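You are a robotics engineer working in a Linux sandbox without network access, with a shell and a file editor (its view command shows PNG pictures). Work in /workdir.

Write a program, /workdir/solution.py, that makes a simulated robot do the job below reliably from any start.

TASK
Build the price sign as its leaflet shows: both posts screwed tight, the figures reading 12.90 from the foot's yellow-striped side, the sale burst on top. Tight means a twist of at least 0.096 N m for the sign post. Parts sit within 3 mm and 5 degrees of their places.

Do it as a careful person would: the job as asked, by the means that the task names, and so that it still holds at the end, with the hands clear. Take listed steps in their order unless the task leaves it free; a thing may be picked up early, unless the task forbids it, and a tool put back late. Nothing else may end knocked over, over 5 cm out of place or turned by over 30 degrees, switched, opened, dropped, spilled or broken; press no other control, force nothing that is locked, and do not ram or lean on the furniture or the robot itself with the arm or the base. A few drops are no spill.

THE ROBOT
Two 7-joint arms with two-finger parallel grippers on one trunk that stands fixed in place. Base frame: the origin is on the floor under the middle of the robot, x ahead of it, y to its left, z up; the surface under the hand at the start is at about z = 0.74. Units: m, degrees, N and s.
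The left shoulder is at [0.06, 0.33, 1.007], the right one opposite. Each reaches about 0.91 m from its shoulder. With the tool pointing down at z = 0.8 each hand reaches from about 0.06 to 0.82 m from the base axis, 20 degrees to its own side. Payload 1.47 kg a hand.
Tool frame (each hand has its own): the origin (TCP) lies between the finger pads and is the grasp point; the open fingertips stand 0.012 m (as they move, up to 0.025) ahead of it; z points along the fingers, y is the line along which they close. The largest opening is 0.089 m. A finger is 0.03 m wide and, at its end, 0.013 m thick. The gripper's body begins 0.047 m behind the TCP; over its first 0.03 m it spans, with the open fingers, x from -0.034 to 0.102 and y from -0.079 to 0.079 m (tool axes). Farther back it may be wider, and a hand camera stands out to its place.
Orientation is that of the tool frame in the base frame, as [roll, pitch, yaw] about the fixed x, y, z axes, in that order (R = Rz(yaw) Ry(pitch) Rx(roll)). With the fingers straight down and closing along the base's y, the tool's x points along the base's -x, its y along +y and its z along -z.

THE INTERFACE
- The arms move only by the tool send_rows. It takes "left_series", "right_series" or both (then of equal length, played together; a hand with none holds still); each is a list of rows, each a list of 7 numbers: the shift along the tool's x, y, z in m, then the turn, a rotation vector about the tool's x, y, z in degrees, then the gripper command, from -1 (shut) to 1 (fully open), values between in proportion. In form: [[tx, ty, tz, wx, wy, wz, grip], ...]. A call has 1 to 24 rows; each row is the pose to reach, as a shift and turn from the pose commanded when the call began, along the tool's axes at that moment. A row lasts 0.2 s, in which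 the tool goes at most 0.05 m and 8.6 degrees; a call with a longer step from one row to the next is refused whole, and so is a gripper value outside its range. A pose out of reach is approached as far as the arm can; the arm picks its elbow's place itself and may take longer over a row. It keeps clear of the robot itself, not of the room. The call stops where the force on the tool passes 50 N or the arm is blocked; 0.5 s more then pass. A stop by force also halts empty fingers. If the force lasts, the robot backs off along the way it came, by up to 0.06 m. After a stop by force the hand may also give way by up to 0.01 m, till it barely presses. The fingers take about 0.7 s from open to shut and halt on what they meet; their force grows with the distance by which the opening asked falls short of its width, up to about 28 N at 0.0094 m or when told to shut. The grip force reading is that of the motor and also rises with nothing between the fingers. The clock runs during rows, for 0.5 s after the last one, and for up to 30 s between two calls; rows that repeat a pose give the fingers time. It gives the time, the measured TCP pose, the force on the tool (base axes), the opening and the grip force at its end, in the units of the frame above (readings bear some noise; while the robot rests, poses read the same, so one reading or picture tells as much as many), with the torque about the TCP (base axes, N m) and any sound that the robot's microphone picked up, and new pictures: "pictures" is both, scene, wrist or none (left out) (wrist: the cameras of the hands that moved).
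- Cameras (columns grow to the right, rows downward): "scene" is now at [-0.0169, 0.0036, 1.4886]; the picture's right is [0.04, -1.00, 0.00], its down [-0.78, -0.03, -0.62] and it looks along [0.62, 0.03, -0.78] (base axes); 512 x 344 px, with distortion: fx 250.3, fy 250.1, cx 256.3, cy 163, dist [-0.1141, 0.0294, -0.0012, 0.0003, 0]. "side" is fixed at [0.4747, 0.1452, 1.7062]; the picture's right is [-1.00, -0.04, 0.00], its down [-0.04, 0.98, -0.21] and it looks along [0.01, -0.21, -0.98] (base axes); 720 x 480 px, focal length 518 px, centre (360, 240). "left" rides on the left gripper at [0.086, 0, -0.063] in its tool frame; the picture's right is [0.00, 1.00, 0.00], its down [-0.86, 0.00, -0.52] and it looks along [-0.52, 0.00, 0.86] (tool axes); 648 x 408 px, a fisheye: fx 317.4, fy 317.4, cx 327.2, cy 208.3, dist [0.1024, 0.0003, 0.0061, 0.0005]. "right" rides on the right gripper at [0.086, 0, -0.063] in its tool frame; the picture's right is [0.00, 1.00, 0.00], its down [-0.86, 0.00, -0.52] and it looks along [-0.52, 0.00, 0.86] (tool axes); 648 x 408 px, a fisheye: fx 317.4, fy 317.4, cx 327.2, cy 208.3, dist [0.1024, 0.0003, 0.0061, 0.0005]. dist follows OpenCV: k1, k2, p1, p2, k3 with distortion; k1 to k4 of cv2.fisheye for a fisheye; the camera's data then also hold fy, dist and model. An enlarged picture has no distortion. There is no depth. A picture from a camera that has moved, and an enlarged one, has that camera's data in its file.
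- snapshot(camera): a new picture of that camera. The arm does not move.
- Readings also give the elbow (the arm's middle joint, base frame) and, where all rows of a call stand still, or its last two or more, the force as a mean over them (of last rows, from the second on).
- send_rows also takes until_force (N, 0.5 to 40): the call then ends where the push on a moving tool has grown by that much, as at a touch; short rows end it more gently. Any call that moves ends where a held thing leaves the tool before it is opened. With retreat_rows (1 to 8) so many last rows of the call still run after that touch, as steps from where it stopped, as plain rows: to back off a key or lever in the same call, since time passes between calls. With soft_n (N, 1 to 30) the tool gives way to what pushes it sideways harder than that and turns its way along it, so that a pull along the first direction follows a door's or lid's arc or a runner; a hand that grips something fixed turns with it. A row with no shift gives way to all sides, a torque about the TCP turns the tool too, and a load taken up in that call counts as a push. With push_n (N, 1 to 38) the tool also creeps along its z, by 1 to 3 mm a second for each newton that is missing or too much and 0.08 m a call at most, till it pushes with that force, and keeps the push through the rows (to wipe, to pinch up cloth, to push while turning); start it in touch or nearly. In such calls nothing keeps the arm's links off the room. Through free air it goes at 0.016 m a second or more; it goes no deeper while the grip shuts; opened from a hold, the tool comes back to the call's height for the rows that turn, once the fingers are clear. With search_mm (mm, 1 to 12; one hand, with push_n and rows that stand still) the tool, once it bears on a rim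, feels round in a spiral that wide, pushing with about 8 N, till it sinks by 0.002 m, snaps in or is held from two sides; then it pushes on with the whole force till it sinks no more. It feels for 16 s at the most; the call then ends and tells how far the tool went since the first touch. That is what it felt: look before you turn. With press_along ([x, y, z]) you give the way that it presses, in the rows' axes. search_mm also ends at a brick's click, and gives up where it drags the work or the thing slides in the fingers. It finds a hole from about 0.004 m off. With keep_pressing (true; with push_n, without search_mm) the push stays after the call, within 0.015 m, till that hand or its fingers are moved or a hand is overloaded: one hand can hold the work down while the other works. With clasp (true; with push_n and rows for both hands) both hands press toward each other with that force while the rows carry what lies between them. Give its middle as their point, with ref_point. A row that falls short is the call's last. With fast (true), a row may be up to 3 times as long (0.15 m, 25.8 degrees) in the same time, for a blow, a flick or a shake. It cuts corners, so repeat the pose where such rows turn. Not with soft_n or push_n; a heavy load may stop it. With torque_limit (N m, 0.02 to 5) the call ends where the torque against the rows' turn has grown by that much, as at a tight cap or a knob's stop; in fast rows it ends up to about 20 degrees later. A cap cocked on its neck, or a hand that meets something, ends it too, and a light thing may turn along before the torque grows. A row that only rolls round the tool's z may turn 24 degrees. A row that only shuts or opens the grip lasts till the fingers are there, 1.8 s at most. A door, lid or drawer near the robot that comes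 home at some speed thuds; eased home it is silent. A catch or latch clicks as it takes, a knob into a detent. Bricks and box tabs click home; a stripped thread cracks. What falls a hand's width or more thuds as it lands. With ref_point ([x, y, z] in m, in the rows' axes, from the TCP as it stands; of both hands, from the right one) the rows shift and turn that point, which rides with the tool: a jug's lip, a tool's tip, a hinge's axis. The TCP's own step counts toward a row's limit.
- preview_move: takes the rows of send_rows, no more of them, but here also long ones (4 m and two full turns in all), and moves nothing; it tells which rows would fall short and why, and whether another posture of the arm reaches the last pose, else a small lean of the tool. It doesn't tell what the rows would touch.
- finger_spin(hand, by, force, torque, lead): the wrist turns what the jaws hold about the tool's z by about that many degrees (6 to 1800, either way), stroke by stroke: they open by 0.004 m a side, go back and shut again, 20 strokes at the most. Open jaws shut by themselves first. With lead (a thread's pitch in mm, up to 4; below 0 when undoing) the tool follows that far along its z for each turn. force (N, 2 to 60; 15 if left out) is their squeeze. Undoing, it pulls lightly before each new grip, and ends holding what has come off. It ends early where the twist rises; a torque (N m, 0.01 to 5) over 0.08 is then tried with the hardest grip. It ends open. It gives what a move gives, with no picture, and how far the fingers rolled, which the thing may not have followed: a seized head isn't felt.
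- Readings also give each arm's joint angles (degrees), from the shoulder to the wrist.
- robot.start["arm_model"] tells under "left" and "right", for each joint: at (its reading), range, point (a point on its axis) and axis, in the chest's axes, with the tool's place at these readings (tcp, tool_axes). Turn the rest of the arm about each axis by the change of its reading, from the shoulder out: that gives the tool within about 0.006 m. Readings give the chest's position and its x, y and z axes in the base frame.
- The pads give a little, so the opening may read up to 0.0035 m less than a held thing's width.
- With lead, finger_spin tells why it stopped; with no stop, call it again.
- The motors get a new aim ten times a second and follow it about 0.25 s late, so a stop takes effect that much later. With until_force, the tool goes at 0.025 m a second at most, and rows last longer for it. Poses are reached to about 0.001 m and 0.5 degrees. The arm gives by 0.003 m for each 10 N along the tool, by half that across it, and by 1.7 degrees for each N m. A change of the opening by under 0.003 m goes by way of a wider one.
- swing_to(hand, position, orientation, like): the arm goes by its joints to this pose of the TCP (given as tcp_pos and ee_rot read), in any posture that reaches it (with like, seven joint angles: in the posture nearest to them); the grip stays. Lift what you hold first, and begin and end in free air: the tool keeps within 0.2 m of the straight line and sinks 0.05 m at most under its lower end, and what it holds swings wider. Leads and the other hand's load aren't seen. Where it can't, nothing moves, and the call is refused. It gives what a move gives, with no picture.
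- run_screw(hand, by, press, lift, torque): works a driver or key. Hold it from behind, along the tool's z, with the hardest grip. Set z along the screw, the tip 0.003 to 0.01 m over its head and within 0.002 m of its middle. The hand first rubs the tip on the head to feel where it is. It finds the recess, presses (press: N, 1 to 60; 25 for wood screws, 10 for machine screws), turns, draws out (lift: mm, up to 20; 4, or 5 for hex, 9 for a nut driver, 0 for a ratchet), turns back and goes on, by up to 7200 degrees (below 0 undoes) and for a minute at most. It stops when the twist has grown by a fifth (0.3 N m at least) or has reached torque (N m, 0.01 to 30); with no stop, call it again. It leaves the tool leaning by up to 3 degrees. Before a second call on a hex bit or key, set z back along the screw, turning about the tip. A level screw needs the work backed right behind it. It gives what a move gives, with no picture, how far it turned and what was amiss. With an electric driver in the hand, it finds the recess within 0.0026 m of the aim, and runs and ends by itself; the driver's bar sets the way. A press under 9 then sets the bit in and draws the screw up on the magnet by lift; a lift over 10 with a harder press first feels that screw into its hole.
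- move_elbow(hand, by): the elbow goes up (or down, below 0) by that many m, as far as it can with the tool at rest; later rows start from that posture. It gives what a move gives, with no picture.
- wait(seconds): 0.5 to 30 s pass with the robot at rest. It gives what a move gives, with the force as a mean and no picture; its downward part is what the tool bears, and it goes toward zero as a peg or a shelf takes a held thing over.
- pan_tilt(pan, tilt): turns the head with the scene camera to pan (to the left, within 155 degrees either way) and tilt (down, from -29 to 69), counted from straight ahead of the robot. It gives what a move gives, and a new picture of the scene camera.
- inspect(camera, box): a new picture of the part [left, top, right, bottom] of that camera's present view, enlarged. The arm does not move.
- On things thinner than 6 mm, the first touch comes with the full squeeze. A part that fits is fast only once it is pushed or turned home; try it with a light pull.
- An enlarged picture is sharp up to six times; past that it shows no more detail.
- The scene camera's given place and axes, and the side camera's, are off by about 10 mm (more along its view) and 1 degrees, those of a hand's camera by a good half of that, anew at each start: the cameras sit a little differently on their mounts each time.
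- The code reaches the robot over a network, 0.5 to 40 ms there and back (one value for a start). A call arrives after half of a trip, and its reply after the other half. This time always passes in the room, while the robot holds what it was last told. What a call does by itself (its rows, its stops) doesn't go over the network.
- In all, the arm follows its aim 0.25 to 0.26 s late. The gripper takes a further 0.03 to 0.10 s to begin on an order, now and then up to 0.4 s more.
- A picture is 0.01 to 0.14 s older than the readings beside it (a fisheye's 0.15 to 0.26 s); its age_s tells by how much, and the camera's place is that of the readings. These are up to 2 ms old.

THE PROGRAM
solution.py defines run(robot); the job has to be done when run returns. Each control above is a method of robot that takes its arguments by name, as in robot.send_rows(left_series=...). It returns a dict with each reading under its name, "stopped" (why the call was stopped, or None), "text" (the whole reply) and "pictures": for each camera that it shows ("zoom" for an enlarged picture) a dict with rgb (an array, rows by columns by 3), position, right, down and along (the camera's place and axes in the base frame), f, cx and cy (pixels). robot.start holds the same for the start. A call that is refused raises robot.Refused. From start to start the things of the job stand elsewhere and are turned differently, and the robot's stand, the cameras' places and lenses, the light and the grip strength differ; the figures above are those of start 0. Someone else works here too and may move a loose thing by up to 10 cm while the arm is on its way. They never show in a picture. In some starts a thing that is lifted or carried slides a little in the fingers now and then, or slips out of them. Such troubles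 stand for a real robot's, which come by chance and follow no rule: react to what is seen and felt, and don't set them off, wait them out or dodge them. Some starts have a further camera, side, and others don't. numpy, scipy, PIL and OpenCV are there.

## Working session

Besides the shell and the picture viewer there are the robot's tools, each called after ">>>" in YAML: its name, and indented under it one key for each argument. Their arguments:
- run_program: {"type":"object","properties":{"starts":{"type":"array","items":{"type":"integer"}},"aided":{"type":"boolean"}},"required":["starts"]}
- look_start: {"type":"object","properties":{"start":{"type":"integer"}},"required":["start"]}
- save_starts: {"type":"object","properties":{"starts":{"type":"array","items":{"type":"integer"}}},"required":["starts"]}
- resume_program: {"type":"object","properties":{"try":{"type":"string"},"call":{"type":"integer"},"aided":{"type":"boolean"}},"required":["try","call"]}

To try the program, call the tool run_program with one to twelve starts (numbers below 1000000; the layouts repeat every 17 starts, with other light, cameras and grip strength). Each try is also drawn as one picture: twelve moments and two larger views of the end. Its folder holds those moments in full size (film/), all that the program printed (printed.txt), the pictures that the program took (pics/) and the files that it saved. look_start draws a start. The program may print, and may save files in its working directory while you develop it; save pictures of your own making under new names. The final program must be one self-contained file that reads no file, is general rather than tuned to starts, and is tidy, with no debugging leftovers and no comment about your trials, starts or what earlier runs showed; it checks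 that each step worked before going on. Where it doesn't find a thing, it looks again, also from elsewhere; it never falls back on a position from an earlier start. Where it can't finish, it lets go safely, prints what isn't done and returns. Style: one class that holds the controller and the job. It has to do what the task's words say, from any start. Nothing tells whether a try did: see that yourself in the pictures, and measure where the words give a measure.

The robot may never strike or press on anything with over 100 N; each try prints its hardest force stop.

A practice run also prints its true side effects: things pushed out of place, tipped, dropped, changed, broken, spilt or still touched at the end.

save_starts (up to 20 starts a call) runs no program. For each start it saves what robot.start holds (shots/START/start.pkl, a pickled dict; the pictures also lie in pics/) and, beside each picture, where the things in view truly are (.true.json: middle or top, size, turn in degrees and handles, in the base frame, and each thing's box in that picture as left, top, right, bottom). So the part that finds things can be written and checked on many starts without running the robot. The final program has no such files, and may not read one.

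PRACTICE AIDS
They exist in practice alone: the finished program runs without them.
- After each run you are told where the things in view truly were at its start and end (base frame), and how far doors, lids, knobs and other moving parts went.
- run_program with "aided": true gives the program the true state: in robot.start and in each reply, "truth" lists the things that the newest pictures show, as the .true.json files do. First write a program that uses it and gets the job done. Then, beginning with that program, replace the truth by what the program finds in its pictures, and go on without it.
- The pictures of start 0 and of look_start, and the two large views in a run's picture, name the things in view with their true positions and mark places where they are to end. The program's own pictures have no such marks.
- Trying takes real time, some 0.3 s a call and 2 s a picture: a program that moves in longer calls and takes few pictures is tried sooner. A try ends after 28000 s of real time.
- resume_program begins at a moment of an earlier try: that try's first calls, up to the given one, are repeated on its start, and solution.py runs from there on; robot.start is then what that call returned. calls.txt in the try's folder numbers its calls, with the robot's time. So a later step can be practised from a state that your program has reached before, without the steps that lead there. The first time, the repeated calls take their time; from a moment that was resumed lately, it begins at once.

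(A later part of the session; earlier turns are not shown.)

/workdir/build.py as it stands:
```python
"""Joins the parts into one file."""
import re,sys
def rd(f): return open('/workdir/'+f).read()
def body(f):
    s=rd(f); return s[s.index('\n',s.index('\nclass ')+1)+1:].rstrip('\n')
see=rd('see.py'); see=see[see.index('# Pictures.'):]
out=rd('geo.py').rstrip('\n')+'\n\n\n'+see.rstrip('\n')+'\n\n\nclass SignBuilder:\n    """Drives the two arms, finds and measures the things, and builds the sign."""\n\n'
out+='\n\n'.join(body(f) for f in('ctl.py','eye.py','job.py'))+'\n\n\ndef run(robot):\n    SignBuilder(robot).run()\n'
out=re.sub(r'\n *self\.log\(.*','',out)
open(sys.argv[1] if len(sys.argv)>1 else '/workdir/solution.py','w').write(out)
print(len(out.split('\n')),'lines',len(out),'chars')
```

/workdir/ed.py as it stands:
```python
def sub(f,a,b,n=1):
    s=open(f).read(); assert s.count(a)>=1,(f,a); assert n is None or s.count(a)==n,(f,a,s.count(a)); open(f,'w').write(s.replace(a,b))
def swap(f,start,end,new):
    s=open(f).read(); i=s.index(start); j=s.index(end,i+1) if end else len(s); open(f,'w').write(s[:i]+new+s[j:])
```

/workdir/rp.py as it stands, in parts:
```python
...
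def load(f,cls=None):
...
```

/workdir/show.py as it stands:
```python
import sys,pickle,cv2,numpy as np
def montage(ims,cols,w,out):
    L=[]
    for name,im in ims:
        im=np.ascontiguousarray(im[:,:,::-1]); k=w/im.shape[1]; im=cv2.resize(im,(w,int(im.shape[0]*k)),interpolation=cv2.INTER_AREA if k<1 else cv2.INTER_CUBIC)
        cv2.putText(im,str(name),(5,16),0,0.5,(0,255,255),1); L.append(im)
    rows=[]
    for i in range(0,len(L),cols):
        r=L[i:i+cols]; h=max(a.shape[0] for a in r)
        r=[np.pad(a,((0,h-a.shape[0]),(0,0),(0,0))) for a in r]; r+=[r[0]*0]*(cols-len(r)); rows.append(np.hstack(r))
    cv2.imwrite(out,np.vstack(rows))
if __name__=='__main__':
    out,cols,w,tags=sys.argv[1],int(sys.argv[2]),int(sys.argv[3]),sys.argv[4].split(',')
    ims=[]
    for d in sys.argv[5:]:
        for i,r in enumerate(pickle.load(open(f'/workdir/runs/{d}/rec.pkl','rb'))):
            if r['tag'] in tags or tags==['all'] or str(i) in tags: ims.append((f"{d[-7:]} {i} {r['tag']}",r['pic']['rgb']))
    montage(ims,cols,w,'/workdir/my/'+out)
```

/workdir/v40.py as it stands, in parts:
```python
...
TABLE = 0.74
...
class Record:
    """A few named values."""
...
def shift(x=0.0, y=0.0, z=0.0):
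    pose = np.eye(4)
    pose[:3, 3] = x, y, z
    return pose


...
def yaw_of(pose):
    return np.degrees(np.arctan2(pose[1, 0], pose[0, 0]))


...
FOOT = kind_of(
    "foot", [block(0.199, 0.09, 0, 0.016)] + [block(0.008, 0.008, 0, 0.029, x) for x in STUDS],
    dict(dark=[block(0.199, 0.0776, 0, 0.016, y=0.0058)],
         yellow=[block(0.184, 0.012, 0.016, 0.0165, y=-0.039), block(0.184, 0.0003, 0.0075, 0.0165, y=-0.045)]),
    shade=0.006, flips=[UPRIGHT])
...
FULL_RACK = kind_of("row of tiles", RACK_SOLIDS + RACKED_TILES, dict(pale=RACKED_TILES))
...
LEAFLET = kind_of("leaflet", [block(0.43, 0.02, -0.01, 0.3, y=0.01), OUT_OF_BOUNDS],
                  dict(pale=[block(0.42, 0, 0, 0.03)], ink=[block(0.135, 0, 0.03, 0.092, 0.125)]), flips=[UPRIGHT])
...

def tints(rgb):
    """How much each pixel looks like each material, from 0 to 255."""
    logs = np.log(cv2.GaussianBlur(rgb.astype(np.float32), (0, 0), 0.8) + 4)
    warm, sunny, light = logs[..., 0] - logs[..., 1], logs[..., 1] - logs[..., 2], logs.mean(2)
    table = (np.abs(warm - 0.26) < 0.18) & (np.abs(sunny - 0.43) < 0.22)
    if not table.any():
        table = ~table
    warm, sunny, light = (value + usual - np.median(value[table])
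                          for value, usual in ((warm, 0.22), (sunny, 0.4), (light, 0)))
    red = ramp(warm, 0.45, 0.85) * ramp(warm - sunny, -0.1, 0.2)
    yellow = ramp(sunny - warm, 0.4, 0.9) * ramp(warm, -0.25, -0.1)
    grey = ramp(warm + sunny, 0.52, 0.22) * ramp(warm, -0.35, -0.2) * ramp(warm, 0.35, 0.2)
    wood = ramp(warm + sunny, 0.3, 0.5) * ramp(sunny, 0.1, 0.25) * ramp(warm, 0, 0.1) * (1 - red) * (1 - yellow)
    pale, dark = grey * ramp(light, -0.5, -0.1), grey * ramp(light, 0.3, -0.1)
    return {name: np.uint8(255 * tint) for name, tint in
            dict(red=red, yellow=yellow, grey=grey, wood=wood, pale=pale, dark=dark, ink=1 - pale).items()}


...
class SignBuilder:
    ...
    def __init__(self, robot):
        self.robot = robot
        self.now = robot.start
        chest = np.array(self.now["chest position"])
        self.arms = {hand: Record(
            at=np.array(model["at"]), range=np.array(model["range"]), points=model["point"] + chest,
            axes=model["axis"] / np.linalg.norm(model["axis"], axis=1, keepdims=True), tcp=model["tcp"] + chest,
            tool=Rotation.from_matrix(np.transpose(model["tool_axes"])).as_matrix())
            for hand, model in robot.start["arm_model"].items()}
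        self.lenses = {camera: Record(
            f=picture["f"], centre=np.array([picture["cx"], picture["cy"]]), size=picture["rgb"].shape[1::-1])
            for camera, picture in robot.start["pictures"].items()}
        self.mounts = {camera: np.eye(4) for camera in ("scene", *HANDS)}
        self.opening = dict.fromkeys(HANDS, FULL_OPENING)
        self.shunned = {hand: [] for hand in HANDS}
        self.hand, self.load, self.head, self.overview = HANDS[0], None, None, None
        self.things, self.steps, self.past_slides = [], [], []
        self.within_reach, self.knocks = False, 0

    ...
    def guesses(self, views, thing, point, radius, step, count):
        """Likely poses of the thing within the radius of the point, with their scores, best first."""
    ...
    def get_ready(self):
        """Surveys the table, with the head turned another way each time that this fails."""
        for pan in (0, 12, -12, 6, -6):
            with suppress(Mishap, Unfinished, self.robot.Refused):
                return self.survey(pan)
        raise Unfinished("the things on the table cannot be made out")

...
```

View /workdir/my/m40.png

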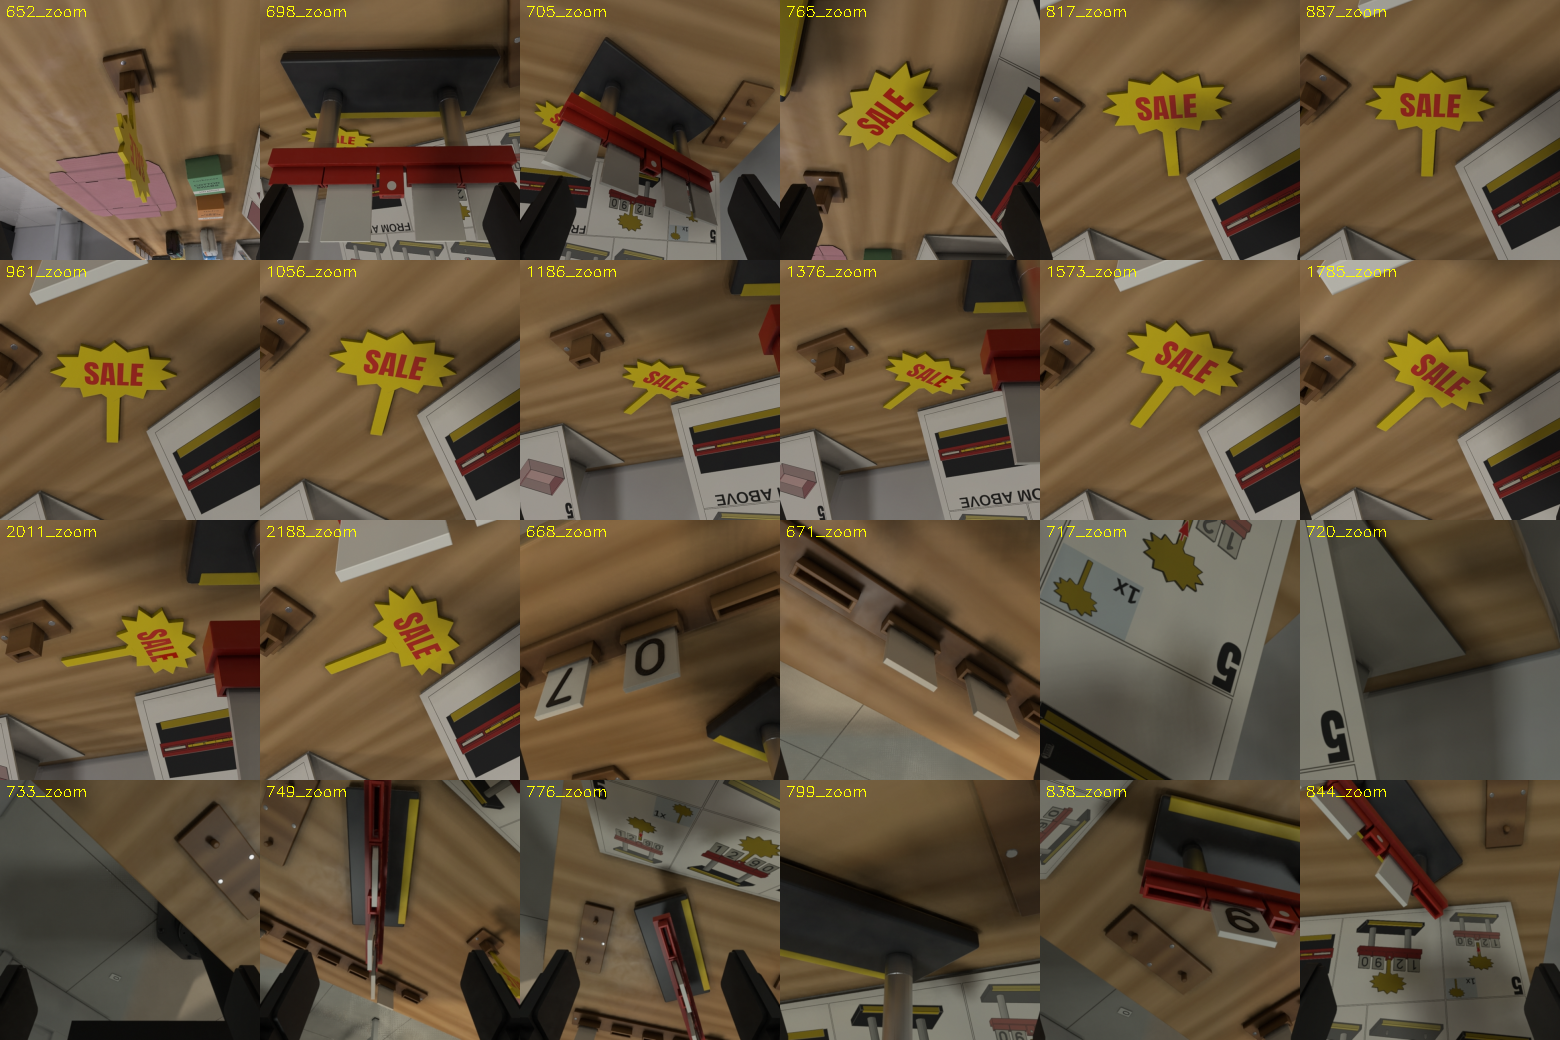

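>>> run_program:
  starts: [1041,1042,1043,1044,1045]

```text
start 1041: the program ran to its end; ended at 935 s after 556 calls; force stops 0; side effects: none; picture: runs/041_start1041/film.png
truly, at the start (base frame, m): sign foot middle [0.709, 0.167, 0.754], turned -37.0 degrees; figure rail middle [0.699, -0.025, 0.759], turned -67.0 degrees; figure one tile middle [0.554, -0.007, 0.776], turned -45.0 degrees; figure two tile middle [0.696, -0.149, 0.776], turned -45.0 degrees; figure nine tile middle [0.506, 0.04, 0.776], turned -45.0 degrees; figure zero tile middle [0.601, -0.054, 0.776], turned -45.0 degrees; sale burst middle [0.855, -0.029, 0.812], turned -45.0 degrees; sign post middle [0.542, 0.21, 0.789], turned -45.0 degrees; sign post middle [0.599, 0.267, 0.789], turned -45.0 degrees; figure five tile middle [0.459, 0.088, 0.776], turned -45.0 degrees; figure seven tile middle [0.648, -0.102, 0.776], turned -45.0 degrees
truly, at the end (base frame, m): sign foot middle [0.658, 0.1, 0.754], turned 10.0 degrees; figure rail middle [0.657, 0.1, 0.847], turned 10.0 degrees; figure one tile middle [0.58, 0.086, 0.87], turned 10.0 degrees; figure two tile middle [0.623, 0.094, 0.87], turned 10.0 degrees; figure nine tile middle [0.691, 0.106, 0.87], turned 10.0 degrees; figure zero tile middle [0.734, 0.113, 0.87], turned 10.0 degrees; sale burst middle [0.657, 0.098, 0.907], turned 10.0 degrees; sign post middle [0.717, 0.11, 0.799], turned -165.0 degrees; sign post middle [0.598, 0.09, 0.799], turned 104.0 degrees
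truly, parts that move: pink tray left inner wall turns from 90 (shut) to 0 (open) degrees: 0 at the start, 0 to 0 on the way, 0 at the end; pink tray left wall top turns from 90 (shut) to 0 (open) degrees: 0 at the start, 0 to 0 on the way, 0 at the end; pink tray left front ear turns from 90 (shut) to 0 (open) degrees: 0 at the start, 0 to 0 on the way, 0 at the end; pink tray left outer wall turns from 90 (shut) to 0 (open) degrees: 0 at the start, 0 to 0 on the way, 0 at the end; pink tray left back ear turns from 90 (shut) to 0 (open) degrees: 0 at the start, 0 to 0 on the way, 0 at the end
The sign is built.

start 1042: the program ran to its end; ended at 810 s after 502 calls; force stops 0; side effects: none; picture: runs/041_start1042/film.png
truly, at the start (base frame, m): sign foot middle [0.633, 0.057, 0.754], turned 105.0 degrees; figure rail middle [0.537, -0.015, 0.759], turned 136.0 degrees; figure one tile middle [0.483, -0.078, 0.776], turned -45.0 degrees; figure two tile middle [0.625, -0.22, 0.776], turned -45.0 degrees; figure nine tile middle [0.436, -0.03, 0.776], turned -45.0 degrees; figure zero tile middle [0.53, -0.125, 0.776], turned -45.0 degrees; sale burst middle [0.784, -0.099, 0.812], turned -45.0 degrees; sign post middle [0.472, 0.139, 0.789], turned -45.0 degrees; sign post middle [0.528, 0.196, 0.789], turned -45.0 degrees; figure seven tile middle [0.578, -0.172, 0.776], turned -45.0 degrees; figure five tile middle [0.388, 0.017, 0.776], turned -45.0 degrees
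truly, at the end (base frame, m): sign foot middle [0.633, 0.057, 0.754], turned 105.0 degrees; figure rail middle [0.632, 0.057, 0.847], turned -74.0 degrees; figure one tile middle [0.654, -0.018, 0.87], turned 106.0 degrees; figure two tile middle [0.643, 0.025, 0.87], turned 106.0 degrees; figure nine tile middle [0.624, 0.089, 0.87], turned 105.0 degrees; figure zero tile middle [0.613, 0.132, 0.87], turned 106.0 degrees; sale burst middle [0.631, 0.057, 0.907], turned -74.0 degrees; sign post middle [0.617, 0.115, 0.799], turned -156.0 degrees; sign post middle [0.649, -0.001, 0.799], turned -100.0 degrees
truly, parts that move: pink tray left inner wall turns from 90 (shut) to 0 (open) degrees: 0 at the start, 0 to 0 on the way, 0 at the end; pink tray left wall top turns from 90 (shut) to 0 (open) degrees: 0 at the start, 0 to 0 on the way, 0 at the end; pink tray left front ear turns from 90 (shut) to 0 (open) degrees: 0 at the start, 0 to 0 on the way, 0 at the end; pink tray left outer wall turns from 90 (shut) to 0 (open) degrees: 0 at the start, 0 to 0 on the way, 0 at the end; pink tray left back ear turns from 90 (shut) to 0 (open) degrees: 0 at the start, 0 to 0 on the way, 0 at the end
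The sign is built.

start 1043: the program ran to its end; ended at 920 s after 562 calls; force stops 0; side effects: none; picture: runs/041_start1043/film.png
truly, at the start (base frame, m): sign foot middle [0.641, 0.114, 0.754], turned 104.0 degrees; figure rail middle [0.393, 0.205, 0.759], turned 51.0 degrees; figure one tile middle [0.518, 0.028, 0.776], turned -45.0 degrees; figure two tile middle [0.661, -0.114, 0.776], turned -45.0 degrees; figure nine tile middle [0.471, 0.076, 0.776], turned -45.0 degrees; figure zero tile middle [0.566, -0.019, 0.776], turned -45.0 degrees; sale burst middle [0.82, 0.007, 0.812], turned -45.0 degrees; sign post middle [0.507, 0.245, 0.789], turned -45.0 degrees; sign post middle [0.564, 0.302, 0.789], turned -45.0 degrees; figure five tile middle [0.424, 0.123, 0.776], turned -45.0 degrees; figure seven tile middle [0.613, -0.066, 0.776], turned -45.0 degrees; price sign leaflet middle [0.809, 0.311, 0.873], turned -38.0 degrees
truly, at the end (base frame, m): sign foot middle [0.641, 0.114, 0.754], turned 104.0 degrees; figure rail middle [0.641, 0.114, 0.847], turned -76.0 degrees; figure one tile middle [0.661, 0.039, 0.87], turned 104.0 degrees; figure two tile middle [0.65, 0.082, 0.87], turned 104.0 degrees; figure nine tile middle [0.633, 0.147, 0.87], turned 104.0 degrees; figure zero tile middle [0.622, 0.19, 0.87], turned 104.0 degrees; sale burst middle [0.641, 0.114, 0.907], turned -76.0 degrees; sign post middle [0.626, 0.172, 0.799], turned -157.0 degrees; sign post middle [0.656, 0.056, 0.799], turned 43.0 degrees; figure five tile middle [0.424, 0.123, 0.776], turned -45.0 degrees
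truly, parts that move: pink tray left inner wall turns from 90 (shut) to 0 (open) degrees: 0 at the start, 0 to 0 on the way, 0 at the end; pink tray left wall top turns from 90 (shut) to 0 (open) degrees: 0 at the start, 0 to 0 on the way, 0 at the end; pink tray left front ear turns from 90 (shut) to 0 (open) degrees: 0 at the start, 0 to 0 on the way, 0 at the end; pink tray left outer wall turns from 90 (shut) to 0 (open) degrees: 0 at the start, 0 to 0 on the way, 0 at the end; pink tray left back ear turns from 90 (shut) to 0 (open) degrees: 0 at the start, 0 to 0 on the way, 0 at the end
Trying again, because the rail slipped out of the fingers.
The sign is built.

start 1044: the program ran to its end; ended at 33 s after 35 calls; force stops 0; side effects: none; picture: runs/041_start1044/film.png
truly, at the start (base frame, m): sign foot middle [0.676, 0.051, 0.754], turned -60.0 degrees; figure rail middle [0.551, -0.017, 0.759], turned -57.0 degrees; figure one tile middle [0.483, -0.078, 0.776], turned -45.0 degrees; figure two tile middle [0.625, -0.22, 0.776], turned -45.0 degrees; figure nine tile middle [0.436, -0.03, 0.776], turned -45.0 degrees; figure zero tile middle [0.53, -0.125, 0.776], turned -45.0 degrees; sale burst middle [0.784, -0.099, 0.812], turned -45.0 degrees; sign post middle [0.472, 0.139, 0.789], turned -45.0 degrees; sign post middle [0.528, 0.196, 0.789], turned -45.0 degrees; figure seven tile middle [0.578, -0.172, 0.776], turned -45.0 degrees; figure five tile middle [0.388, 0.017, 0.776], turned -45.0 degrees; price sign leaflet middle [0.824, 0.184, 0.873], turned -42.0 degrees
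truly, at the end (base frame, m): sign foot middle [0.676, 0.051, 0.754], turned -60.0 degrees; figure rail middle [0.551, -0.017, 0.759], turned -57.0 degrees; figure one tile middle [0.483, -0.078, 0.776], turned -45.0 degrees; figure two tile middle [0.625, -0.22, 0.776], turned -45.0 degrees; figure nine tile middle [0.436, -0.03, 0.776], turned -45.0 degrees; figure zero tile middle [0.53, -0.125, 0.776], turned -45.0 degrees; sale burst middle [0.784, -0.099, 0.812], turned -45.0 degrees; sign post middle [0.472, 0.139, 0.789], turned -45.0 degrees; sign post middle [0.528, 0.196, 0.789], turned -45.0 degrees
Not done, because the things on the table cannot be made out. Still to be fitted: everything.

start 1045: the program ran to its end; ended at 885 s after 527 calls; force stops 0; side effects: none; picture: runs/041_start1045/film.png
truly, at the start (base frame, m): sign foot middle [0.654, 0.106, 0.754], turned -41.0 degrees; figure rail middle [0.767, -0.195, 0.759], turned -134.0 degrees; figure one tile middle [0.518, -0.042, 0.776], turned -45.0 degrees; figure two tile middle [0.661, -0.184, 0.776], turned -45.0 degrees; figure nine tile middle [0.471, 0.005, 0.776], turned -45.0 degrees; figure zero tile middle [0.566, -0.09, 0.776], turned -45.0 degrees; sale burst middle [0.82, -0.064, 0.812], turned -45.0 degrees; sign post middle [0.507, 0.175, 0.789], turned -45.0 degrees; sign post middle [0.564, 0.231, 0.789], turned -45.0 degrees; figure seven tile middle [0.613, -0.137, 0.776], turned -45.0 degrees; figure five tile middle [0.424, 0.052, 0.776], turned -45.0 degrees
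truly, at the end (base frame, m): sign foot middle [0.654, 0.106, 0.754], turned -41.0 degrees; figure rail middle [0.654, 0.106, 0.847], turned -40.0 degrees; figure one tile middle [0.594, 0.156, 0.87], turned -40.0 degrees; figure two tile middle [0.628, 0.129, 0.87], turned -40.0 degrees; figure nine tile middle [0.68, 0.084, 0.87], turned -40.0 degrees; figure zero tile middle [0.714, 0.056, 0.87], turned -40.0 degrees; sale burst middle [0.655, 0.108, 0.907], turned -40.0 degrees; sign post middle [0.7, 0.067, 0.799], turned -64.0 degrees; sign post middle [0.609, 0.145, 0.799], turned -94.0 degrees
truly, parts that move: pink tray left inner wall turns from 90 (shut) to 0 (open) degrees: 0 at the start, 0 to 0 on the way, 0 at the end; pink tray left wall top turns from 90 (shut) to 0 (open) degrees: 0 at the start, 0 to 0 on the way, 0 at the end; pink tray left front ear turns from 90 (shut) to 0 (open) degrees: 0 at the start, 0 to 0 on the way, 0 at the end; pink tray left outer wall turns from 90 (shut) to 0 (open) degrees: 0 at the start, 0 to 0 on the way, 0 at the end; pink tray left back ear turns from 90 (shut) to 0 (open) degrees: 0 at the start, 0 to 0 on the way, 0 at the end; pink tray front wall turns from 90 (shut) to 0 (open) degrees: 0 at the start, 0 to 0 on the way, 0 at the end
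The sign is built.
```

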